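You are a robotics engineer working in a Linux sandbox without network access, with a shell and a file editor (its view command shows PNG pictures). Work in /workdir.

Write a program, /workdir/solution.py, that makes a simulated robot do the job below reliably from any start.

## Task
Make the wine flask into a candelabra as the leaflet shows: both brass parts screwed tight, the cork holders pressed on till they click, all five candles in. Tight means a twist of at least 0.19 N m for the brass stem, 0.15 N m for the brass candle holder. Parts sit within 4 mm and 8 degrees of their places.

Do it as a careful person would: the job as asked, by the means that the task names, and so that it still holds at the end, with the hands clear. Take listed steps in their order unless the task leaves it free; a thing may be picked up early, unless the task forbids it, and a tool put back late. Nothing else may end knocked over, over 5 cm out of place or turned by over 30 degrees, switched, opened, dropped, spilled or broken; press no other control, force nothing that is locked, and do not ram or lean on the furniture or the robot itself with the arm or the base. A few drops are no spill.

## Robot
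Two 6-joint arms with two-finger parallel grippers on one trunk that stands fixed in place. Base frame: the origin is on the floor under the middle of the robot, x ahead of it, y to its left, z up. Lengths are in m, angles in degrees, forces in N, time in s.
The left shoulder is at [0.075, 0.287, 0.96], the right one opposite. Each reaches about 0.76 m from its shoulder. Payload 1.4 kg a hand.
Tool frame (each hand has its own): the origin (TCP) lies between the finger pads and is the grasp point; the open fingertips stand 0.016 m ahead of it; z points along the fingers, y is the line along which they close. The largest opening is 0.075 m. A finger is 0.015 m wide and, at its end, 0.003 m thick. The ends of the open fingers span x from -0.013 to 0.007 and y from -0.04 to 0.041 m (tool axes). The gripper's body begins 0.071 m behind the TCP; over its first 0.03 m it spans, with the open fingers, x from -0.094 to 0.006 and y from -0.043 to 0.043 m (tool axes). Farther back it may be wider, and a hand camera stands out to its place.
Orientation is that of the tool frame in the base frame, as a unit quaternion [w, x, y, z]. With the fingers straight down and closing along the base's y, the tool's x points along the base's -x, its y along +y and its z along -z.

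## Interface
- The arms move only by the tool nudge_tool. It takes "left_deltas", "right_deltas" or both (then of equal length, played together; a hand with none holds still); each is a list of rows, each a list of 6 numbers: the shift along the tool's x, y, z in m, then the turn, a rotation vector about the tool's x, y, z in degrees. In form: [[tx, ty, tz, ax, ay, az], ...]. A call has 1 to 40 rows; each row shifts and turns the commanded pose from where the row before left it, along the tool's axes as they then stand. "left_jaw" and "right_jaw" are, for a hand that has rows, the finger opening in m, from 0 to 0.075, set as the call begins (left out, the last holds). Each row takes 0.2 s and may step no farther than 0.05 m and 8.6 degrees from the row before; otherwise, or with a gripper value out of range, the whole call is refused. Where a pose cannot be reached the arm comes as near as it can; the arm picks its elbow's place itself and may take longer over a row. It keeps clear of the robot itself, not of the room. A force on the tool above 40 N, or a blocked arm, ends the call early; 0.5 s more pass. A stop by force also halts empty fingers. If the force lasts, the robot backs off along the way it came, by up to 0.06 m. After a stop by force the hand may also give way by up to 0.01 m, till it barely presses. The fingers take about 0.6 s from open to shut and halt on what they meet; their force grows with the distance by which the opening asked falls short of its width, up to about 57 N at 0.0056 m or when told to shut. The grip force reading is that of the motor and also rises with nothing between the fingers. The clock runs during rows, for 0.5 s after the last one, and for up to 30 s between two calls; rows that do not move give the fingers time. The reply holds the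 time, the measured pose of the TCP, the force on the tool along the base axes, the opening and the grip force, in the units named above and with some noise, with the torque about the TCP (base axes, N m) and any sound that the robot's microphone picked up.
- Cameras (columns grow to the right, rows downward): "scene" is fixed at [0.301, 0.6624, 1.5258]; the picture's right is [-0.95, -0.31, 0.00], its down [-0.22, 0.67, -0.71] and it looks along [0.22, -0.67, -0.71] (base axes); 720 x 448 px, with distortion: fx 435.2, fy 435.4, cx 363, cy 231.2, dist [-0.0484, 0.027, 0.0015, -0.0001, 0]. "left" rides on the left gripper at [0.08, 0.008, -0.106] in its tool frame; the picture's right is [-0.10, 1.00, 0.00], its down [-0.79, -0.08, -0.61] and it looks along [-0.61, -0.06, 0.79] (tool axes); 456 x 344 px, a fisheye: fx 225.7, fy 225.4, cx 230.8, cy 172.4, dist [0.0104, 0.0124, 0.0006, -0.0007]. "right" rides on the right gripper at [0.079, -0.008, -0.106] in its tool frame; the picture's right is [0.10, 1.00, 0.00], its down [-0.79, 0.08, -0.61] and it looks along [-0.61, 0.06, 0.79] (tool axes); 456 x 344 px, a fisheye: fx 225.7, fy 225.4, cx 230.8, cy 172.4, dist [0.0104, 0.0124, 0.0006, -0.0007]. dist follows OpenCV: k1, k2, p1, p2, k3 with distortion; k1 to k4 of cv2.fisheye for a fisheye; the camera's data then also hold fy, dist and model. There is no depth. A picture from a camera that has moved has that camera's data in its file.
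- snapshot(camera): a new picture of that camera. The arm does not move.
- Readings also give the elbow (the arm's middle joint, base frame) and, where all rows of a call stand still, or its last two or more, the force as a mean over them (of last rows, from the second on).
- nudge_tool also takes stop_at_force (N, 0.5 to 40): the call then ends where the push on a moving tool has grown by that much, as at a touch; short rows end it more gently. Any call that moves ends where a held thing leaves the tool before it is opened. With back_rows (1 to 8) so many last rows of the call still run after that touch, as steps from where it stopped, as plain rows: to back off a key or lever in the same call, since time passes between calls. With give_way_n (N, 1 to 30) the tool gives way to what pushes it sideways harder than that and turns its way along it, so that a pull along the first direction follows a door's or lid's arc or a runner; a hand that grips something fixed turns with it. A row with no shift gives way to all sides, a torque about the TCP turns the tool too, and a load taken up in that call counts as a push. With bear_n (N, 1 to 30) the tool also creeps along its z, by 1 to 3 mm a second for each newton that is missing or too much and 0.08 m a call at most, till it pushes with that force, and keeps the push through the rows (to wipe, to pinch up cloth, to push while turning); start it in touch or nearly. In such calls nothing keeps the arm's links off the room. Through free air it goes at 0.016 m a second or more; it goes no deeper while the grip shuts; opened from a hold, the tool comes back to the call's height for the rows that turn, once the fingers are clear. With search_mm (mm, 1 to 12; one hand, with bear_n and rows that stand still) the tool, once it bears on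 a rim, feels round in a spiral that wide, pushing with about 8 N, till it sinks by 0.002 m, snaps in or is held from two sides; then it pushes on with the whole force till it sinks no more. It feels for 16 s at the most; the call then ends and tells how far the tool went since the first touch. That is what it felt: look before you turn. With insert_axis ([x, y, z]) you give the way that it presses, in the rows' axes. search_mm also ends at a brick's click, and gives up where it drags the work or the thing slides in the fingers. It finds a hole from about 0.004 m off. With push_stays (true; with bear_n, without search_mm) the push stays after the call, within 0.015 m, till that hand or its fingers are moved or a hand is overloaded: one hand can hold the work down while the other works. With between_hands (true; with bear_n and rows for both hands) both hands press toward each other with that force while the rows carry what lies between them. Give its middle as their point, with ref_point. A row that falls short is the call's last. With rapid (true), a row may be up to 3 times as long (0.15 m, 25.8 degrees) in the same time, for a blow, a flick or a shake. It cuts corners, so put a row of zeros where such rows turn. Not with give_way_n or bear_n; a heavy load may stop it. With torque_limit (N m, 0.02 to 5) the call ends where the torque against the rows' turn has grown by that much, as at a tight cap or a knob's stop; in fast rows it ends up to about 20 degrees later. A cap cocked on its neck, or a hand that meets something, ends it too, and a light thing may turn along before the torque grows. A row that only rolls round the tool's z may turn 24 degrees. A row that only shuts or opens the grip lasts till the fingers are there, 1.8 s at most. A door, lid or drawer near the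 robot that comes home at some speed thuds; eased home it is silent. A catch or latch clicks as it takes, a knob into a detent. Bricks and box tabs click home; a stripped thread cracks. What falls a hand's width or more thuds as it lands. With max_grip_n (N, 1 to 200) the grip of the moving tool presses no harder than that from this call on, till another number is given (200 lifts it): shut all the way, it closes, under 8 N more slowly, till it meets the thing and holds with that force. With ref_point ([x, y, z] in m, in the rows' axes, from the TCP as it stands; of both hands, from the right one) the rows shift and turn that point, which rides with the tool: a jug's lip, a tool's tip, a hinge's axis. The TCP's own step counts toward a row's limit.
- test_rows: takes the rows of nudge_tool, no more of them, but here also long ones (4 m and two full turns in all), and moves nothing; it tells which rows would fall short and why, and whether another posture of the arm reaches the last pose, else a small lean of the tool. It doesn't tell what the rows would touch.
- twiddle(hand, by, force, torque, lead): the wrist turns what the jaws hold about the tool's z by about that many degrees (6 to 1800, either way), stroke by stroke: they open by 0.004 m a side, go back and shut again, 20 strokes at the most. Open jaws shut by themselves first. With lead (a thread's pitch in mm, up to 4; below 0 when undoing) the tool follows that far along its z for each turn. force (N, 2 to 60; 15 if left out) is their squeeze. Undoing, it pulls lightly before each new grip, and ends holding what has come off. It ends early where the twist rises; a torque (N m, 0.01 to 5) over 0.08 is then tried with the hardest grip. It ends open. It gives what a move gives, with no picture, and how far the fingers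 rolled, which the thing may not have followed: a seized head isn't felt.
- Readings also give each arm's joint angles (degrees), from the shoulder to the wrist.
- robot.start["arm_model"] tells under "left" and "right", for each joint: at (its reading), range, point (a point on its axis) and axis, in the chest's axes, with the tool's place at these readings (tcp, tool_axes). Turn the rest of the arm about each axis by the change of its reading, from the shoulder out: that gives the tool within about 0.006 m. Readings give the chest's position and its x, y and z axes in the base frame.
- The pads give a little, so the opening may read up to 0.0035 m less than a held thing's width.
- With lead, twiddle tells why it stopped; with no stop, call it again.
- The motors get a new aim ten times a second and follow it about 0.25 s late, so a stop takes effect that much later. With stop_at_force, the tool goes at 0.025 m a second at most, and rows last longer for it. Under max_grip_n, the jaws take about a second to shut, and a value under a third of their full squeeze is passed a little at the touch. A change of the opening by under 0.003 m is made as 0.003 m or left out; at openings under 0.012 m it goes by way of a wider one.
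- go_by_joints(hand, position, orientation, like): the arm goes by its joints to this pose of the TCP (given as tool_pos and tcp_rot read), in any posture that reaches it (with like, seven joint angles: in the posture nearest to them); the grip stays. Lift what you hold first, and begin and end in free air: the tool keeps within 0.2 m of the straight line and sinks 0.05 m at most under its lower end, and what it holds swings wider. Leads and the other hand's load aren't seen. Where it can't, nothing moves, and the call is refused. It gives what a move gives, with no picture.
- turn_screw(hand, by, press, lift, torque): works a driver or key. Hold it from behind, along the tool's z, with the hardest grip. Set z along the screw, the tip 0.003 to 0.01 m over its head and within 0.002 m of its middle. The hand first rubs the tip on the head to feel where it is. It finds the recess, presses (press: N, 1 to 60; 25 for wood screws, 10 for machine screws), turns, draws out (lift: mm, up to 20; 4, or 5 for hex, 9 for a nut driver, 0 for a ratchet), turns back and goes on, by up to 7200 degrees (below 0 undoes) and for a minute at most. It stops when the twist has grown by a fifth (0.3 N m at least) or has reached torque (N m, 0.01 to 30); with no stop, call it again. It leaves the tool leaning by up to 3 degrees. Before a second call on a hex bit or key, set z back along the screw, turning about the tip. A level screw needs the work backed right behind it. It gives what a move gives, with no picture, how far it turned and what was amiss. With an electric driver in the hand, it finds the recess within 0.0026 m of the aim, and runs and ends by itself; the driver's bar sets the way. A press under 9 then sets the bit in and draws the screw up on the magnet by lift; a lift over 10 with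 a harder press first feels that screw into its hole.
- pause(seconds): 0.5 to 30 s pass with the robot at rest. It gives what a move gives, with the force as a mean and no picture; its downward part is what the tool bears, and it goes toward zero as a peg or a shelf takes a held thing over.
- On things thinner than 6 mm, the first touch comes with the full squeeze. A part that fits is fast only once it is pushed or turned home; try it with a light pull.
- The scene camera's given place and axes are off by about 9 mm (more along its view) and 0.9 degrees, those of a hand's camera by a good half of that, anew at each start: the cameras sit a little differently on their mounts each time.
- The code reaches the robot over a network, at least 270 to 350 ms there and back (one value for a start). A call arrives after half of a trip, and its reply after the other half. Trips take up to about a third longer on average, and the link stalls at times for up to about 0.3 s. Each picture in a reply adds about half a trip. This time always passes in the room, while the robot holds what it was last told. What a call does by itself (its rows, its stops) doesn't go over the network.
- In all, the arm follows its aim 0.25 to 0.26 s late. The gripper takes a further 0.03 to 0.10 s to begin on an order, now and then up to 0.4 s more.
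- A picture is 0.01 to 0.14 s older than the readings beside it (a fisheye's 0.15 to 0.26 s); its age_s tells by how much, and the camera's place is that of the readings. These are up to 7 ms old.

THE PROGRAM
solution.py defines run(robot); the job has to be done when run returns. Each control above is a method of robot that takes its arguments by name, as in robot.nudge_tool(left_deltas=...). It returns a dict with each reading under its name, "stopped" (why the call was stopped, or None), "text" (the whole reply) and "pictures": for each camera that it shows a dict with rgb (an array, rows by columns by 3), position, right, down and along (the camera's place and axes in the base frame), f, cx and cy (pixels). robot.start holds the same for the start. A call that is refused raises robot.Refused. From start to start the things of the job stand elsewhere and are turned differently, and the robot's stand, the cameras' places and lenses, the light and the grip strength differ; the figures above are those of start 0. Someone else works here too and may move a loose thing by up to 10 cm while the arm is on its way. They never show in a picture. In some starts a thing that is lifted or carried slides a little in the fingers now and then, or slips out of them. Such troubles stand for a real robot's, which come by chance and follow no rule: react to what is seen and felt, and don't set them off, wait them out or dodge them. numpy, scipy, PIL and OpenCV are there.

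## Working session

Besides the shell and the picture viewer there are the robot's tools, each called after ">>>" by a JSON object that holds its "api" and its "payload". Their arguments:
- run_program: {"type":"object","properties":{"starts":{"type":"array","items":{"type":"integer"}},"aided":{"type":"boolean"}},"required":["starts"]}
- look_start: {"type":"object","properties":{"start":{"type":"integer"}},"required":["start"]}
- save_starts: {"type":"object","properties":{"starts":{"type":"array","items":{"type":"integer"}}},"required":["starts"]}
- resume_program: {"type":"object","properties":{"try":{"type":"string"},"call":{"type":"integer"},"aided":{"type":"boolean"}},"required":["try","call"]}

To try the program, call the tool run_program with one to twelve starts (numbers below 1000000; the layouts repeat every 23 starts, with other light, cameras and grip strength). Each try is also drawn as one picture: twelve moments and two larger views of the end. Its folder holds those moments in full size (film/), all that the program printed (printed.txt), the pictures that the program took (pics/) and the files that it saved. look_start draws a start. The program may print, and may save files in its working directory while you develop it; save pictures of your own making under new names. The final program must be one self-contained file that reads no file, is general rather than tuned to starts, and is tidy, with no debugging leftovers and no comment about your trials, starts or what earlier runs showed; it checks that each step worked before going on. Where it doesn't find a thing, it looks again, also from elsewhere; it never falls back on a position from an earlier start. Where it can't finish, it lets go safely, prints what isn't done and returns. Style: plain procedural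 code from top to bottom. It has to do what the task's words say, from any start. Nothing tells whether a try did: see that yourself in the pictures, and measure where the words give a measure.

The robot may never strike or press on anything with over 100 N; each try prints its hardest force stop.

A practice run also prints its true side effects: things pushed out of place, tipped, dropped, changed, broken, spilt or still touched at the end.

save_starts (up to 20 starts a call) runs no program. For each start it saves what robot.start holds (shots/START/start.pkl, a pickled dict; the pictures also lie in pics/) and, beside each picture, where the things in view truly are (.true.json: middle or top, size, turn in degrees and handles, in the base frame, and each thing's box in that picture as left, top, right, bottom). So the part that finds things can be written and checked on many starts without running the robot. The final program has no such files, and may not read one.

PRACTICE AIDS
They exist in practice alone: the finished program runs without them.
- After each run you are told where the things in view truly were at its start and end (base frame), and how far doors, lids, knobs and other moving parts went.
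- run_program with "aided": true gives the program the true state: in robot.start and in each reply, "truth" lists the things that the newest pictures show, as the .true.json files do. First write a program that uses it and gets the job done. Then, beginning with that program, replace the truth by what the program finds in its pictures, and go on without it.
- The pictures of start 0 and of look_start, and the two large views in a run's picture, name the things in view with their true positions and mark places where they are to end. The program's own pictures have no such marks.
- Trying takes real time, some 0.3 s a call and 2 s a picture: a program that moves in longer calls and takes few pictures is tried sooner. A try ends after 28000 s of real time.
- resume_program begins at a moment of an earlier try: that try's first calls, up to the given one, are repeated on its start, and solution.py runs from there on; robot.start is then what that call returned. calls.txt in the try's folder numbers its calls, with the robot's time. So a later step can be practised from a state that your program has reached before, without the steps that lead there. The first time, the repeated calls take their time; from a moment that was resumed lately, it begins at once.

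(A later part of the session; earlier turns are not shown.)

>>> {"api": "run_program", "payload": {"starts": [0,1,3,5,6,9,13,14,15,16,20,22], "aided": true}}

```text
start 0: the program ran to its end; ended at 3332 s after 1690 calls; force stops 0; side effects: none; picture: runs/037_start0/film.png
truly, at the start (base frame, m): copper drip pan middle [0.374, -0.107, 0.745], turned -138.0 degrees; wooden bead middle [0.416, 0.035, 0.752], turned 34.0 degrees; dark arm middle [0.676, 0.232, 0.753], turned 75.0 degrees; pale arm middle [0.478, 0.315, 0.753], turned -13.0 degrees; tin drip dish middle [0.434, 0.115, 0.744], turned -112.0 degrees; red candle middle [0.588, -0.328, 0.787], turned -126.0 degrees; tin drip dish middle [0.565, 0.098, 0.744], turned -101.0 degrees; red candle middle [0.567, -0.357, 0.787], turned -126.0 degrees; tin drip dish middle [0.507, -0.015, 0.744], turned 17.0 degrees; red candle middle [0.545, -0.386, 0.787], turned -126.0 degrees; tin drip dish middle [0.522, 0.201, 0.744], turned 104.0 degrees; red candle middle [0.524, -0.415, 0.787], turned -126.0 degrees; tin drip dish middle [0.46, -0.09, 0.744], turned 11.0 degrees; white candle middle [0.503, -0.444, 0.787], turned -126.0 degrees; brass stem middle [0.401, -0.23, 0.758], turned -12.0 degrees; brass candle holder middle [0.571, 0.027, 0.754], turned -132.0 degrees
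truly, at the end (base frame, m): copper drip pan middle [0.357, 0.004, 0.951], turned -173.0 degrees; wooden bead middle [0.357, 0.003, 0.982], turned -20.0 degrees; dark arm middle [0.357, 0.004, 0.969], turned 44.0 degrees; pale arm middle [0.357, 0.004, 0.969], turned -45.0 degrees; tin drip dish middle [0.571, 0.341, 0.744], turned -45.0 degrees; red candle middle [0.588, -0.328, 0.787], turned -126.0 degrees; tin drip dish middle [0.297, 0.064, 0.975], turned -127.0 degrees; red candle middle [0.567, -0.357, 0.787], turned -126.0 degrees; tin drip dish middle [0.357, 0.003, 0.999], turned -40.0 degrees; red candle middle [0.545, -0.386, 0.787], turned -126.0 degrees; tin drip dish middle [0.416, -0.057, 0.975], turned 67.0 degrees; red candle middle [0.524, -0.415, 0.787], turned -126.0 degrees; tin drip dish middle [0.418, 0.063, 0.975], turned 35.0 degrees; white candle middle [0.503, -0.444, 0.787], turned -126.0 degrees; brass stem middle [0.357, 0.004, 0.965], turned -12.0 degrees; brass candle holder middle [0.357, 0.004, 1.011], turned 138.0 degrees
Trouble: the pale arm does not go down
While clearing the hands: the pale arm is not where it was put
Trouble: the pale arm does not go down
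Trouble: the pale arm does not go down
Trouble: no clear way for the left arm
Trouble: no clear way for the left arm
Trouble: no clear way for the left arm
Trouble: no clear way for the left arm
Trouble: no clear way for the left arm
Trouble: no clear way for the left arm
Trouble: no clear way for the left arm
Not done: put a drip dish on a peg, press a cork holder onto a peg, press a cork holder onto a peg, press a cork holder onto a peg, press a cork holder onto a peg, put a candle in, put a candle in, put a candle in, put a candle in, put a candle in, look the candelabra over
calls 1690 steps left 11

start 1: the program ran to its end; ended at 2590 s after 1468 calls; force stops 0; side effects: none; picture: runs/037_start1/film.png
truly, at the start (base frame, m): copper drip pan middle [0.545, -0.048, 0.745], turned 90.0 degrees; wooden bead middle [0.461, 0.108, 0.752], turned 103.0 degrees; dark arm middle [0.305, 0.485, 0.753], turned 175.0 degrees; pale arm middle [0.382, 0.259, 0.753], turned 81.0 degrees; tin drip dish middle [0.283, 0.382, 0.744], turned -84.0 degrees; red candle middle [0.541, -0.267, 0.787], turned -78.0 degrees; tin drip dish middle [0.291, 0.193, 0.744], turned 93.0 degrees; red candle middle [0.548, -0.302, 0.787], turned -78.0 degrees; tin drip dish middle [0.225, 0.193, 0.744], turned -1.0 degrees; red candle middle [0.556, -0.337, 0.787], turned -78.0 degrees; tin drip dish middle [0.478, 0.183, 0.744], turned 167.0 degrees; red candle middle [0.563, -0.372, 0.787], turned -78.0 degrees; tin drip dish middle [0.232, 0.108, 0.744], turned -26.0 degrees; white candle middle [0.571, -0.408, 0.787], turned -78.0 degrees; brass stem middle [0.3, 0.065, 0.758], turned 109.0 degrees; brass candle holder middle [0.395, -0.477, 0.754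], turned 169.0 degrees
truly, at the end (base frame, m): copper drip pan middle [0.414, 0.001, 0.951], turned 88.0 degrees; wooden bead middle [0.568, 0.228, 0.752], turned 129.0 degrees; dark arm middle [0.414, 0.0, 0.969], turned 91.0 degrees; pale arm middle [0.493, 0.396, 0.753], turned -2.0 degrees; tin drip dish middle [0.283, 0.382, 0.744], turned -84.0 degrees; red candle middle [0.541, -0.267, 0.787], turned -78.0 degrees; tin drip dish middle [0.291, 0.193, 0.744], turned 93.0 degrees; red candle middle [0.548, -0.302, 0.787], turned -78.0 degrees; tin drip dish middle [0.225, 0.193, 0.744], turned -1.0 degrees; red candle middle [0.556, -0.337, 0.787], turned -78.0 degrees; tin drip dish middle [0.478, 0.183, 0.744], turned 167.0 degrees; red candle middle [0.563, -0.372, 0.787], turned -78.0 degrees; tin drip dish middle [0.321, 0.316, 0.744], turned -28.0 degrees; white candle middle [0.571, -0.408, 0.787], turned -78.0 degrees; brass stem middle [0.413, 0.001, 0.965], turned -120.0 degrees; brass candle holder middle [0.395, -0.477, 0.754], turned 169.0 degrees
Trouble: the pale arm does not go on
Trouble: the pale arm does not go on
Trouble: the pale arm does not go on
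Trouble: the pale arm does not go on
Trouble: the pale arm does not go on
Trouble: the pale arm does not go on
Trouble: the pale arm does not go on
Not done: put the pale arm across it, put the bead on, put the middle drip dish on, put the brass holder on, screw the brass holder tight, see where the pegs are, put a drip dish on a peg, put a drip dish on a peg, put a drip dish on a peg, put a drip dish on a peg, press a cork holder onto a peg, press a cork holder onto a peg, press a cork holder onto a peg, press a cork holder onto a peg, put a candle in, put a candle in, put a candle in, put a candle in, put a candle in, look the candelabra over
calls 1468 steps left 20

start 3: the program ran to its end; ended at 3000 s after 1764 calls; force stops 0; side effects: none; picture: runs/037_start3/film.png
truly, at the start (base frame, m): copper drip pan middle [0.627, 0.11, 0.745], turned -133.0 degrees; wooden bead middle [0.314, 0.143, 0.752], turned 3.0 degrees; dark arm middle [0.428, 0.388, 0.753], turned -7.0 degrees; pale arm middle [0.426, 0.162, 0.753], turned 89.0 degrees; tin drip dish middle [0.358, 0.269, 0.744], turned 82.0 degrees; red candle middle [0.458, -0.242, 0.787], turned -73.0 degrees; tin drip dish middle [0.622, 0.396, 0.744], turned -29.0 degrees; red candle middle [0.469, -0.276, 0.787], turned -73.0 degrees; tin drip dish middle [0.287, 0.247, 0.744], turned 151.0 degrees; red candle middle [0.479, -0.311, 0.787], turned -73.0 degrees; tin drip dish middle [0.242, 0.338, 0.744], turned -126.0 degrees; red candle middle [0.49, -0.345, 0.787], turned -73.0 degrees; tin drip dish middle [0.317, 0.064, 0.744], turned 103.0 degrees; white candle middle [0.501, -0.38, 0.787], turned -73.0 degrees; brass stem middle [0.337, -0.231, 0.758], turned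 70.0 degrees; brass candle holder middle [0.315, -0.074, 0.754], turned -104.0 degrees
truly, at the end (base frame, m): copper drip pan middle [0.415, -0.01, 0.951], turned -167.0 degrees; wooden bead middle [0.314, 0.143, 0.752], turned 3.0 degrees; dark arm middle [0.415, -0.01, 0.969], turned -88.0 degrees; pale arm middle [0.578, 0.119, 0.753], turned 140.0 degrees; tin drip dish middle [0.358, 0.269, 0.744], turned 82.0 degrees; red candle middle [0.458, -0.242, 0.787], turned -73.0 degrees; tin drip dish middle [0.622, 0.396, 0.744], turned -29.0 degrees; red candle middle [0.469, -0.276, 0.787], turned -73.0 degrees; tin drip dish middle [0.287, 0.247, 0.744], turned 151.0 degrees; red candle middle [0.479, -0.311, 0.787], turned -73.0 degrees; tin drip dish middle [0.242, 0.338, 0.744], turned -126.0 degrees; red candle middle [0.49, -0.345, 0.787], turned -73.0 degrees; tin drip dish middle [0.51, 0.239, 0.744], turned 155.0 degrees; white candle middle [0.501, -0.38, 0.787], turned -73.0 degrees; brass stem middle [0.414, -0.01, 0.965], turned 35.0 degrees; brass candle holder middle [0.477, -0.451, 0.754], turned 164.0 degrees
Trouble: the pale arm does not go on
Trouble: the pale arm does not go on
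Trouble: the pale arm does not go on
Trouble: the pale arm does not go on
Trouble: the pale arm does not go on
Trouble: the pale arm does not go on
Trouble: the pale arm does not go on
Not done: put the pale arm across it, put the bead on, put the middle drip dish on, put the brass holder on, screw the brass holder tight, see where the pegs are, put a drip dish on a peg, put a drip dish on a peg, put a drip dish on a peg, put a drip dish on a peg, press a cork holder onto a peg, press a cork holder onto a peg, press a cork holder onto a peg, press a cork holder onto a peg, put a candle in, put a candle in, put a candle in, put a candle in, put a candle in, look the candelabra over
calls 1764 steps left 20

start 5: the program ran to its end; ended at 1536 s after 452 calls; force stops 0; side effects: none; picture: runs/037_start5/film.png
truly, at the start (base frame, m): copper drip pan middle [0.353, 0.166, 0.745], turned -1.0 degrees; wooden bead middle [0.273, 0.033, 0.752], turned 114.0 degrees; dark arm middle [0.493, 0.103, 0.753], turned 96.0 degrees; pale arm middle [0.43, 0.111, 0.753], turned 96.0 degrees; tin drip dish middle [0.343, 0.066, 0.744], turned 25.0 degrees; red candle middle [0.445, -0.383, 0.787], turned -102.0 degrees; tin drip dish middle [0.342, 0.254, 0.744], turned -74.0 degrees; red candle middle [0.437, -0.419, 0.787], turned -102.0 degrees; tin drip dish middle [0.362, -0.039, 0.744], turned 49.0 degrees; red candle middle [0.43, -0.454, 0.787], turned -102.0 degrees; tin drip dish middle [0.261, -0.092, 0.744], turned 130.0 degrees; red candle middle [0.422, -0.489, 0.787], turned -102.0 degrees; tin drip dish middle [0.24, 0.156, 0.744], turned -168.0 degrees; white candle middle [0.414, -0.524, 0.787], turned -102.0 degrees; brass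 stem middle [0.223, 0.245, 0.758], turned -105.0 degrees; brass candle holder middle [0.332, -0.461, 0.754], turned -108.0 degrees
truly, at the end (base frame, m): copper drip pan middle [0.353, 0.166, 0.745], turned -1.0 degrees; wooden bead middle [0.39, 0.323, 0.752], turned -151.0 degrees; dark arm middle [0.493, 0.103, 0.753], turned 96.0 degrees; pale arm middle [0.559, 0.323, 0.753], turned 164.0 degrees; tin drip dish middle [0.475, 0.28, 0.744], turned 70.0 degrees; red candle middle [0.445, -0.383, 0.787], turned -102.0 degrees; tin drip dish middle [0.342, 0.254, 0.744], turned -74.0 degrees; red candle middle [0.437, -0.419, 0.787], turned -102.0 degrees; tin drip dish middle [0.54, -0.256, 0.744], turned 32.0 degrees; red candle middle [0.43, -0.454, 0.787], turned -102.0 degrees; tin drip dish middle [0.575, -0.334, 0.744], turned 34.0 degrees; red candle middle [0.422, -0.489, 0.787], turned -102.0 degrees; tin drip dish middle [0.24, 0.156, 0.744], turned -168.0 degrees; white candle middle [0.414, -0.524, 0.787], turned -102.0 degrees; brass stem middle [0.418, 0.219, 0.753], turned -134.0 degrees; brass candle holder middle [0.332, -0.461, 0.754], turned -108.0 degrees
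Trouble: the brass stem is not where it was put
Trouble: no brass stem was found
Trouble: no brass stem was found
Trouble: the brass stem is not where it was
Trouble: no brass stem was found
Trouble: the brass stem is not where it was
Trouble: the brass stem is not where it was
Not done: put the brass stem on, screw the brass stem tight, put the copper pan on, put the dark arm on, put the pale arm across it, put the bead on, put the middle drip dish on, put the brass holder on, screw the brass holder tight, see where the pegs are, put a drip dish on a peg, put a drip dish on a peg, put a drip dish on a peg, put a drip dish on a peg, press a cork holder onto a peg, press a cork holder onto a peg, press a cork holder onto a peg, press a cork holder onto a peg, put a candle in, put a candle in, put a candle in, put a candle in, put a candle in, look the candelabra over
calls 452 steps left 24

start 6: the program ran to its end; ended at 1893 s after 519 calls; force stops 0; side effects: none; picture: runs/037_start6/film.png
truly, at the start (base frame, m): copper drip pan middle [0.672, -0.015, 0.745], turned -143.0 degrees; wooden bead middle [0.617, 0.164, 0.752], turned 39.0 degrees; dark arm middle [0.672, 0.178, 0.753], turned 85.0 degrees; pale arm middle [0.538, 0.084, 0.753], turned -74.0 degrees; tin drip dish middle [0.354, 0.014, 0.744], turned -45.0 degrees; red candle middle [0.583, -0.329, 0.787], turned -120.0 degrees; tin drip dish middle [0.4, 0.138, 0.744], turned -43.0 degrees; red candle middle [0.566, -0.36, 0.787], turned -120.0 degrees; tin drip dish middle [0.341, 0.329, 0.744], turned 105.0 degrees; red candle middle [0.548, -0.391, 0.787], turned -120.0 degrees; tin drip dish middle [0.445, 0.013, 0.744], turned 130.0 degrees; red candle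 middle [0.53, -0.422, 0.787], turned -120.0 degrees; tin drip dish middle [0.431, 0.249, 0.744], turned -73.0 degrees; white candle middle [0.512, -0.454, 0.787], turned -120.0 degrees; brass stem middle [0.398, -0.099, 0.758], turned 52.0 degrees; brass candle holder middle [0.634, -0.571, 0.754], turned -69.0 degrees
truly, at the end (base frame, m): copper drip pan middle [0.47, 0.33, 0.745], turned -110.0 degrees; wooden bead middle [0.617, 0.164, 0.752], turned 39.0 degrees; dark arm middle [0.672, 0.178, 0.753], turned 85.0 degrees; pale arm middle [0.538, 0.084, 0.753], turned -74.0 degrees; tin drip dish middle [0.588, 0.357, 0.744], turned 26.0 degrees; red candle middle [0.583, -0.329, 0.787], turned -120.0 degrees; tin drip dish middle [0.4, 0.138, 0.744], turned -43.0 degrees; red candle middle [0.566, -0.36, 0.787], turned -120.0 degrees; tin drip dish middle [0.341, 0.329, 0.744], turned 105.0 degrees; red candle middle [0.548, -0.391, 0.787], turned -120.0 degrees; tin drip dish middle [0.578, 0.233, 0.744], turned 170.0 degrees; red candle middle [0.53, -0.422, 0.787], turned -120.0 degrees; tin drip dish middle [0.431, 0.249, 0.744], turned -73.0 degrees; white candle middle [0.512, -0.454, 0.787], turned -120.0 degrees; brass stem middle [0.527, -0.292, 0.753], turned 92.0 degrees; brass candle holder middle [0.634, -0.571, 0.754], turned -69.0 degrees
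Trouble: the brass stem is not where it was put
Trouble: no brass stem was found
Trouble: no brass stem was found
Trouble: the brass stem is not where it was
Trouble: the brass stem is not where it was
Trouble: no brass stem was found
Trouble: the brass stem is not where it was
Trouble: no brass stem was found
Not done: put the brass stem on, screw the brass stem tight, put the copper pan on, put the dark arm on, put the pale arm across it, put the bead on, put the middle drip dish on, put the brass holder on, screw the brass holder tight, see where the pegs are, put a drip dish on a peg, put a drip dish on a peg, put a drip dish on a peg, put a drip dish on a peg, press a cork holder onto a peg, press a cork holder onto a peg, press a cork holder onto a peg, press a cork holder onto a peg, put a candle in, put a candle in, put a candle in, put a candle in, put a candle in, look the candelabra over
calls 519 steps left 24

start 9: the program ran to its end; ended at 2521 s after 1366 calls; force stops 0; side effects: wc candle1 is still touched; picture: runs/037_start9/film.png
truly, at the start (base frame, m): copper drip pan middle [0.457, 0.039, 0.745], turned -87.0 degrees; wooden bead middle [0.334, -0.048, 0.752], turned -40.0 degrees; dark arm middle [0.605, 0.222, 0.753], turned -93.0 degrees; pale arm middle [0.673, 0.126, 0.753], turned -95.0 degrees; tin drip dish middle [0.397, -0.13, 0.744], turned -41.0 degrees; red candle middle [0.633, -0.35, 0.787], turned -94.0 degrees; tin drip dish middle [0.345, 0.263, 0.744], turned -141.0 degrees; red candle middle [0.631, -0.386, 0.787], turned -94.0 degrees; tin drip dish middle [0.482, 0.322, 0.744], turned 84.0 degrees; red candle middle [0.628, -0.421, 0.787], turned -94.0 degrees; tin drip dish middle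 [0.327, 0.143, 0.744], turned -110.0 degrees; red candle middle [0.625, -0.457, 0.787], turned -94.0 degrees; tin drip dish middle [0.502, 0.118, 0.744], turned 79.0 degrees; white candle middle [0.623, -0.493, 0.787], turned -94.0 degrees; brass stem middle [0.453, 0.217, 0.758], turned -33.0 degrees; brass candle holder middle [0.465, -0.224, 0.754], turned 99.0 degrees
truly, at the end (base frame, m): copper drip pan middle [0.393, -0.009, 0.951], turned -97.0 degrees; wooden bead middle [0.393, -0.008, 0.982], turned -55.0 degrees; dark arm middle [0.393, -0.009, 0.969], turned 86.0 degrees; pale arm middle [0.393, -0.008, 0.969], turned -4.0 degrees; tin drip dish middle [0.387, -0.093, 0.975], turned -33.0 degrees; red candle middle [0.402, 0.078, 1.03], turned -31.0 degrees; tin drip dish middle [0.4, 0.076, 0.974], turned -152.0 degrees; red candle middle [0.628, -0.385, 0.787], turned -93.0 degrees; tin drip dish middle [0.393, -0.008, 0.999], turned 19.0 degrees; red candle middle [0.626, -0.421, 0.787], turned -93.0 degrees; tin drip dish middle [0.309, -0.001, 0.975], turned -108.0 degrees; red candle middle [0.624, -0.457, 0.787], turned -93.0 degrees; tin drip dish middle [0.477, -0.015, 0.975], turned 77.0 degrees; white candle middle [0.622, -0.493, 0.787], turned -93.0 degrees; brass stem middle [0.393, -0.008, 0.965], turned -59.0 degrees; brass candle holder middle [0.393, -0.008, 1.011], turned 105.0 degrees
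Trouble: the dark arm was not caught
Trouble: the red candle does not go down
EXC 
  File "solution.py", line 2030, in call
    raise ValueError('stopped from outside')
ValueError: stopped from outside

calls 1366 steps left 6

start 13: the program ran to its end; ended at 2595 s after 1344 calls; force stops 0; side effects: none; picture: runs/037_start13/film.png
truly, at the start (base frame, m): copper drip pan middle [0.541, 0.063, 0.745], turned 90.0 degrees; wooden bead middle [0.65, -0.108, 0.752], turned -52.0 degrees; dark arm middle [0.622, 0.127, 0.753], turned 74.0 degrees; pale arm middle [0.524, 0.25, 0.753], turned -94.0 degrees; tin drip dish middle [0.336, 0.168, 0.744], turned 78.0 degrees; red candle middle [0.495, -0.295, 0.787], turned -82.0 degrees; tin drip dish middle [0.264, 0.189, 0.744], turned 20.0 degrees; red candle middle [0.5, -0.33, 0.787], turned -82.0 degrees; tin drip dish middle [0.466, 0.275, 0.744], turned 96.0 degrees; red candle middle [0.505, -0.366, 0.787], turned -82.0 degrees; tin drip dish middle [0.353, 0.395, 0.744], turned 76.0 degrees; red candle middle [0.509, -0.402, 0.787], turned -82.0 degrees; tin drip dish middle [0.392, 0.28, 0.744], turned -8.0 degrees; white candle middle [0.514, -0.438, 0.787], turned -82.0 degrees; brass stem middle [0.343, -0.022, 0.758], turned 26.0 degrees; brass candle holder middle [0.321, -0.127, 0.754], turned 57.0 degrees
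truly, at the end (base frame, m): copper drip pan middle [0.39, 0.028, 0.951], turned 44.0 degrees; wooden bead middle [0.389, 0.028, 0.982], turned -63.0 degrees; dark arm middle [0.389, 0.028, 0.969], turned -129.0 degrees; pale arm middle [0.39, 0.028, 0.969], turned -38.0 degrees; tin drip dish middle [0.336, -0.039, 0.975], turned 64.0 degrees; red candle middle [0.569, -0.236, 0.783], turned -75.0 degrees; tin drip dish middle [0.322, 0.079, 0.975], turned 59.0 degrees; red candle middle [0.5, -0.33, 0.787], turned -82.0 degrees; tin drip dish middle [0.389, 0.028, 0.999], turned 12.0 degrees; red candle middle [0.505, -0.366, 0.787], turned -82.0 degrees; tin drip dish middle [0.442, 0.094, 0.975], turned -1.0 degrees; red candle middle [0.509, -0.402, 0.787], turned -82.0 degrees; tin drip dish middle [0.457, -0.024, 0.975], turned -46.0 degrees; white candle middle [0.514, -0.438, 0.787], turned -82.0 degrees; brass stem middle [0.389, 0.027, 0.965], turned 112.0 degrees; brass candle holder middle [0.389, 0.027, 1.011], turned -13.0 degrees
Trouble: the brass stem is not where it was put
Trouble: the red candle does not go down
EXC 
  File "solution.py", line 2030, in call
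    raise ValueError('stopped from outside')
ValueError: stopped from outside

calls 1344 steps left 6

start 14: the program ran to its end; ended at 1040 s after 304 calls; force stops 0; side effects: none; picture: runs/037_start14/film.png
truly, at the start (base frame, m): copper drip pan middle [0.632, -0.083, 0.745], turned -14.0 degrees; wooden bead middle [0.334, -0.199, 0.752], turned 165.0 degrees; dark arm middle [0.582, 0.216, 0.753], turned -96.0 degrees; pale arm middle [0.465, 0.056, 0.753], turned 4.0 degrees; tin drip dish middle [0.503, 0.182, 0.744], turned -164.0 degrees; red candle middle [0.534, -0.256, 0.787], turned -84.0 degrees; tin drip dish middle [0.416, 0.224, 0.744], turned -163.0 degrees; red candle middle [0.538, -0.292, 0.787], turned -84.0 degrees; tin drip dish middle [0.325, -0.028, 0.744], turned -123.0 degrees; red candle middle [0.541, -0.328, 0.787], turned -84.0 degrees; tin drip dish middle [0.426, 0.118, 0.744], turned 155.0 degrees; red candle middle [0.545, -0.363, 0.787], turned -84.0 degrees; tin drip dish middle [0.424, 0.343, 0.744], turned 60.0 degrees; white candle middle [0.549, -0.399, 0.787], turned -84.0 degrees; brass stem middle [0.645, 0.011, 0.758], turned 25.0 degrees; brass candle holder middle [0.688, -0.233, 0.754], turned 51.0 degrees
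truly, at the end (base frame, m): copper drip pan middle [0.632, -0.083, 0.745], turned -14.0 degrees; wooden bead middle [0.334, -0.199, 0.752], turned 165.0 degrees; dark arm middle [0.582, 0.216, 0.753], turned -96.0 degrees; pale arm middle [0.44, 0.413, 0.753], turned 25.0 degrees; tin drip dish middle [0.503, 0.182, 0.744], turned -164.0 degrees; red candle middle [0.534, -0.256, 0.787], turned -84.0 degrees; tin drip dish middle [0.416, 0.224, 0.744], turned -163.0 degrees; red candle middle [0.538, -0.292, 0.787], turned -84.0 degrees; tin drip dish middle [0.452, -0.21, 0.744], turned -172.0 degrees; red candle middle [0.541, -0.328, 0.787], turned -84.0 degrees; tin drip dish middle [0.426, 0.118, 0.744], turned 155.0 degrees; red candle middle [0.545, -0.363, 0.787], turned -84.0 degrees; tin drip dish middle [0.424, 0.343, 0.744], turned 60.0 degrees; white candle middle [0.549, -0.399, 0.787], turned -84.0 degrees; brass stem middle [0.47, 0.311, 0.753], turned 118.0 degrees; brass candle holder middle [0.688, -0.233, 0.754], turned 51.0 degrees
Trouble: the brass stem is not where it was
Trouble: the brass stem is not where it was
Trouble: the brass stem is not where it was
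Trouble: the brass stem is not where it was
Trouble: the brass stem is not where it was
Trouble: the brass stem is not where it was
Trouble: the brass stem is not where it was
Not done: put the brass stem on, screw the brass stem tight, put the copper pan on, put the dark arm on, put the pale arm across it, put the bead on, put the middle drip dish on, put the brass holder on, screw the brass holder tight, see where the pegs are, put a drip dish on a peg, put a drip dish on a peg, put a drip dish on a peg, put a drip dish on a peg, press a cork holder onto a peg, press a cork holder onto a peg, press a cork holder onto a peg, press a cork holder onto a peg, put a candle in, put a candle in, put a candle in, put a candle in, put a candle in, look the candelabra over
calls 304 steps left 24

start 15: the program ran to its end; ended at 1045 s after 326 calls; force stops 1, the hardest at 40 N; side effects: none; picture: runs/037_start15/film.png
truly, at the start (base frame, m): copper drip pan middle [0.618, -0.311, 0.745], turned 119.0 degrees; wooden bead middle [0.466, 0.036, 0.752], turned -139.0 degrees; dark arm middle [0.398, 0.183, 0.753], turned -98.0 degrees; pale arm middle [0.542, 0.164, 0.753], turned -104.0 degrees; tin drip dish middle [0.328, -0.181, 0.744], turned -2.0 degrees; red candle middle [0.398, -0.376, 0.787], turned -82.0 degrees; tin drip dish middle [0.567, -0.017, 0.744], turned 34.0 degrees; red candle middle [0.403, -0.412, 0.787], turned -82.0 degrees; tin drip dish middle [0.312, 0.278, 0.744], turned -61.0 degrees; red candle middle [0.408, -0.447, 0.787], turned -82.0 degrees; tin drip dish middle [0.494, 0.315, 0.744], turned 122.0 degrees; red candle middle [0.414, -0.483, 0.787], turned -82.0 degrees; tin drip dish middle [0.28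, 0.161, 0.744], turned 25.0 degrees; white candle middle [0.419, -0.519, 0.787], turned -82.0 degrees; brass stem middle [0.645, -0.113, 0.758], turned 45.0 degrees; brass candle holder middle [0.32, -0.475, 0.754], turned -56.0 degrees
truly, at the end (base frame, m): copper drip pan middle [0.618, -0.311, 0.745], turned 119.0 degrees; wooden bead middle [0.571, 0.308, 0.752], turned -95.0 degrees; dark arm middle [0.398, 0.183, 0.753], turned -98.0 degrees; pale arm middle [0.542, 0.164, 0.753], turned -104.0 degrees; tin drip dish middle [0.328, -0.181, 0.744], turned -2.0 degrees; red candle middle [0.398, -0.376, 0.787], turned -82.0 degrees; tin drip dish middle [0.458, 0.214, 0.744], turned 53.0 degrees; red candle middle [0.403, -0.412, 0.787], turned -82.0 degrees; tin drip dish middle [0.312, 0.278, 0.744], turned -61.0 degrees; red candle middle [0.408, -0.447, 0.787], turned -82.0 degrees; tin drip dish middle [0.494, 0.315, 0.744], turned 122.0 degrees; red candle middle [0.414, -0.483, 0.787], turned -82.0 degrees; tin drip dish middle [0.28, 0.161, 0.744], turned 25.0 degrees; white candle middle [0.419, -0.519, 0.787], turned -82.0 degrees; brass stem middle [0.645, -0.113, 0.758], turned 45.0 degrees; brass candle holder middle [0.32, -0.475, 0.754], turned -56.0 degrees
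Trouble: the drip dish is not where it was
Trouble: the right arm was stopped: stopped in row 14 (right hand): the held thing left the tool; the commanded pose is now the measured one
While clearing the hands: the flask slipped out of the fingers
Trouble: the flask was not found
Trouble: the flask was not found
Trouble: the flask was not found
Trouble: the right arm was stopped: stopped in row 19 (right hand): the force on the tool passed its limit at 40 N (the readings are from after the stop); the commanded pose is now the measured one
Trouble: the flask was not found
Not done: stand the flask within reach, lay out the parts, put the brass stem on, screw the brass stem tight, put the copper pan on, put the dark arm on, put the pale arm across it, put the bead on, put the middle drip dish on, put the brass holder on, screw the brass holder tight, see where the pegs are, put a drip dish on a peg, put a drip dish on a peg, put a drip dish on a peg, put a drip dish on a peg, press a cork holder onto a peg, press a cork holder onto a peg, press a cork holder onto a peg, press a cork holder onto a peg, put a candle in, put a candle in, put a candle in, put a candle in, put a candle in, look the candelabra over
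calls 326 steps left 26

start 16: the program ran to its end; ended at 2474 s after 1277 calls; force stops 0; side effects: none; picture: runs/037_start16/film.png
truly, at the start (base frame, m): copper drip pan middle [0.341, 0.177, 0.745], turned -166.0 degrees; wooden bead middle [0.363, 0.086, 0.752], turned 124.0 degrees; dark arm middle [0.555, 0.27, 0.753], turned -87.0 degrees; pale arm middle [0.499, 0.3, 0.753], turned 90.0 degrees; tin drip dish middle [0.308, 0.018, 0.744], turned 87.0 degrees; red candle middle [0.426, -0.235, 0.787], turned -86.0 degrees; tin drip dish middle [0.32, 0.32, 0.744], turned 20.0 degrees; red candle middle [0.428, -0.271, 0.787], turned -86.0 degrees; tin drip dish middle [0.496, 0.135, 0.744], turned 137.0 degrees; red candle middle [0.431, -0.307, 0.787], turned -86.0 degrees; tin drip dish middle [0.321, -0.092, 0.744], turned 175.0 degrees; red candle middle [0.434, -0.343, 0.787], turned -86.0 degrees; tin drip dish middle [0.43, 0.273, 0.744], turned -65.0 degrees; white candle middle [0.436, -0.379, 0.787], turned -86.0 degrees; brass stem middle [0.643, -0.158, 0.758], turned -121.0 degrees; brass candle holder middle [0.636, -0.254, 0.754], turned -173.0 degrees
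truly, at the end (base frame, m): copper drip pan middle [0.404, -0.011, 0.951], turned -169.0 degrees; wooden bead middle [0.445, 0.191, 0.752], turned 138.0 degrees; dark arm middle [0.404, -0.01, 0.969], turned -86.0 degrees; pale arm middle [0.539, 0.405, 0.753], turned -148.0 degrees; tin drip dish middle [0.393, 0.365, 0.744], turned 166.0 degrees; red candle middle [0.426, -0.235, 0.787], turned -86.0 degrees; tin drip dish middle [0.32, 0.32, 0.744], turned 20.0 degrees; red candle middle [0.428, -0.271, 0.787], turned -86.0 degrees; tin drip dish middle [0.496, 0.135, 0.744], turned 137.0 degrees; red candle middle [0.431, -0.307, 0.787], turned -86.0 degrees; tin drip dish middle [0.553, -0.202, 0.744], turned 101.0 degrees; red candle middle [0.434, -0.343, 0.787], turned -86.0 degrees; tin drip dish middle [0.43, 0.273, 0.744], turned -65.0 degrees; white candle middle [0.436, -0.379, 0.787], turned -86.0 degrees; brass stem middle [0.404, -0.011, 0.965], turned 71.0 degrees; brass candle holder middle [0.636, -0.254, 0.754], turned -173.0 degrees
Trouble: the pale arm does not go down
Trouble: the pale arm does not go down
Trouble: the pale arm does not go on
Trouble: the pale arm does not go down
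Trouble: the left arm was stopped: it fell short
Trouble: the pale arm does not go down
Trouble: the pale arm does not go down
Not done: put the pale arm across it, put the bead on, put the middle drip dish on, put the brass holder on, screw the brass holder tight, see where the pegs are, put a drip dish on a peg, put a drip dish on a peg, put a drip dish on a peg, put a drip dish on a peg, press a cork holder onto a peg, press a cork holder onto a peg, press a cork holder onto a peg, press a cork holder onto a peg, put a candle in, put a candle in, put a candle in, put a candle in, put a candle in, look the candelabra over
calls 1277 steps left 20

start 20: the program ran to its end; ended at 1244 s after 358 calls; force stops 0; side effects: none; picture: runs/037_start20/film.png
truly, at the start (base frame, m): copper drip pan middle [0.537, 0.115, 0.745], turned -91.0 degrees; wooden bead middle [0.472, 0.12, 0.752], turned 52.0 degrees; dark arm middle [0.604, 0.377, 0.753], turned 65.0 degrees; pale arm middle [0.49, 0.294, 0.753], turned 76.0 degrees; tin drip dish middle [0.354, 0.051, 0.744], turned -78.0 degrees; red candle middle [0.491, -0.211, 0.787], turned -121.0 degrees; tin drip dish middle [0.621, 0.062, 0.744], turned -94.0 degrees; red candle middle [0.472, -0.242, 0.787], turned -121.0 degrees; tin drip dish middle [0.352, 0.151, 0.744], turned 176.0 degrees; red candle middle [0.454, -0.273, 0.787], turned -121.0 degrees; tin drip dish middle [0.359, 0.317, 0.744], turned -159.0 degrees; red candle middle [0.435, -0.303, 0.787], turned -121.0 degrees; tin drip dish middle [0.461, 0.473, 0.744], turned -35.0 degrees; white candle middle [0.417, -0.334, 0.787], turned -121.0 degrees; brass stem middle [0.265, 0.011, 0.758], turned -172.0 degrees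; brass candle holder middle [0.344, -0.142, 0.754], turned 8.0 degrees
truly, at the end (base frame, m): copper drip pan middle [0.537, 0.115, 0.745], turned -91.0 degrees; wooden bead middle [0.472, 0.12, 0.752], turned 52.0 degrees; dark arm middle [0.604, 0.377, 0.753], turned 65.0 degrees; pale arm middle [0.49, 0.294, 0.753], turned 76.0 degrees; tin drip dish middle [0.574, 0.182, 0.744], turned -43.0 degrees; red candle middle [0.491, -0.211, 0.787], turned -121.0 degrees; tin drip dish middle [0.621, 0.062, 0.744], turned -94.0 degrees; red candle middle [0.472, -0.242, 0.787], turned -121.0 degrees; tin drip dish middle [0.352, 0.151, 0.744], turned 176.0 degrees; red candle middle [0.454, -0.273, 0.787], turned -121.0 degrees; tin drip dish middle [0.359, 0.317, 0.744], turned -159.0 degrees; red candle middle [0.435, -0.303, 0.787], turned -121.0 degrees; tin drip dish middle [0.461, 0.473, 0.744], turned -35.0 degrees; white candle middle [0.417, -0.334, 0.787], turned -121.0 degrees; brass stem middle [0.409, 0.405, 0.753], turned -66.0 degrees; brass candle holder middle [0.344, -0.142, 0.754], turned 8.0 degrees
Trouble: the brass stem is not where it was put
Trouble: the brass stem is not where it was
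Trouble: the brass stem is not where it was
Trouble: the brass stem is not where it was
Trouble: the brass stem is not where it was
Trouble: the brass stem is not where it was
Trouble: no brass stem was found
Trouble: no brass stem was found
Not done: put the brass stem on, screw the brass stem tight, put the copper pan on, put the dark arm on, put the pale arm across it, put the bead on, put the middle drip dish on, put the brass holder on, screw the brass holder tight, see where the pegs are, put a drip dish on a peg, put a drip dish on a peg, put a drip dish on a peg, put a drip dish on a peg, press a cork holder onto a peg, press a cork holder onto a peg, press a cork holder onto a peg, press a cork holder onto a peg, put a candle in, put a candle in, put a candle in, put a candle in, put a candle in, look the candelabra over
calls 358 steps left 24

start 22: the program ran to its end; ended at 3567 s after 1775 calls; force stops 0; side effects: wc cup2 is still touched; picture: runs/037_start22/film.png
truly, at the start (base frame, m): copper drip pan middle [0.556, -0.042, 0.745], turned -105.0 degrees; wooden bead middle [0.386, 0.045, 0.752], turned -132.0 degrees; dark arm middle [0.524, 0.265, 0.753], turned 68.0 degrees; pale arm middle [0.438, 0.136, 0.753], turned -95.0 degrees; tin drip dish middle [0.411, 0.37, 0.744], turned -97.0 degrees; red candle middle [0.436, -0.212, 0.787], turned -90.0 degrees; tin drip dish middle [0.227, -0.045, 0.744], turned -147.0 degrees; red candle middle [0.436, -0.248, 0.787], turned -90.0 degrees; tin drip dish middle [0.328, 0.34, 0.744], turned -141.0 degrees; red candle middle [0.436, -0.284, 0.787], turned -90.0 degrees; tin drip dish middle [0.25, 0.107, 0.744], turned 170.0 degrees; red candle middle [0.436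, -0.32, 0.787], turned -90.0 degrees; tin drip dish middle [0.236, 0.188, 0.744], turned 79.0 degrees; white candle middle [0.437, -0.356, 0.787], turned -90.0 degrees; brass stem middle [0.333, 0.217, 0.758], turned 170.0 degrees; brass candle holder middle [0.225, -0.206, 0.754], turned 176.0 degrees
truly, at the end (base frame, m): copper drip pan middle [0.396, 0.045, 0.951], turned 170.0 degrees; wooden bead middle [0.397, 0.045, 0.982], turned 137.0 degrees; dark arm middle [0.397, 0.045, 0.969], turned 178.0 degrees; pale arm middle [0.397, 0.045, 0.969], turned 89.0 degrees; tin drip dish middle [0.481, 0.044, 0.974], turned -137.0 degrees; red candle middle [0.436, -0.212, 0.787], turned -90.0 degrees; tin drip dish middle [0.395, -0.04, 0.975], turned 169.0 degrees; red candle middle [0.436, -0.248, 0.787], turned -90.0 degrees; tin drip dish middle [0.398, 0.13, 0.975], turned 126.0 degrees; red candle middle [0.436, -0.284, 0.787], turned -90.0 degrees; tin drip dish middle [0.397, 0.046, 0.999], turned 120.0 degrees; red candle middle [0.436, -0.32, 0.787], turned -90.0 degrees; tin drip dish middle [0.312, 0.048, 0.975], turned 62.0 degrees; white candle middle [0.437, -0.356, 0.787], turned -90.0 degrees; brass stem middle [0.397, 0.045, 0.965], turned -180.0 degrees; brass candle holder middle [0.398, 0.045, 1.011], turned 146.0 degrees
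Trouble: the drip dish was not caught
Trouble: the drip dish is not where it was
Trouble: the right arm was stopped: it fell short
Trouble: the pale arm does not go down
Trouble: the pale arm does not go down
Trouble: the right arm was stopped: stopped in row 7 (right hand): the held thing left the tool; the commanded pose is now the measured one
While clearing the hands: the pale arm slipped out of the fingers
Trouble: the pale arm does not go down
Trouble: the drip dish does not go on
While clearing the hands: the drip dish does not lie in the fingers as it should
Trouble: a hand is not free
While clearing the hands: the drip dish is not where it was put
EXC 
  File "solution.py", line 2030, in call
    raise ValueError('stopped from outside')
ValueError: stopped from outside

calls 1775 steps left 10
```

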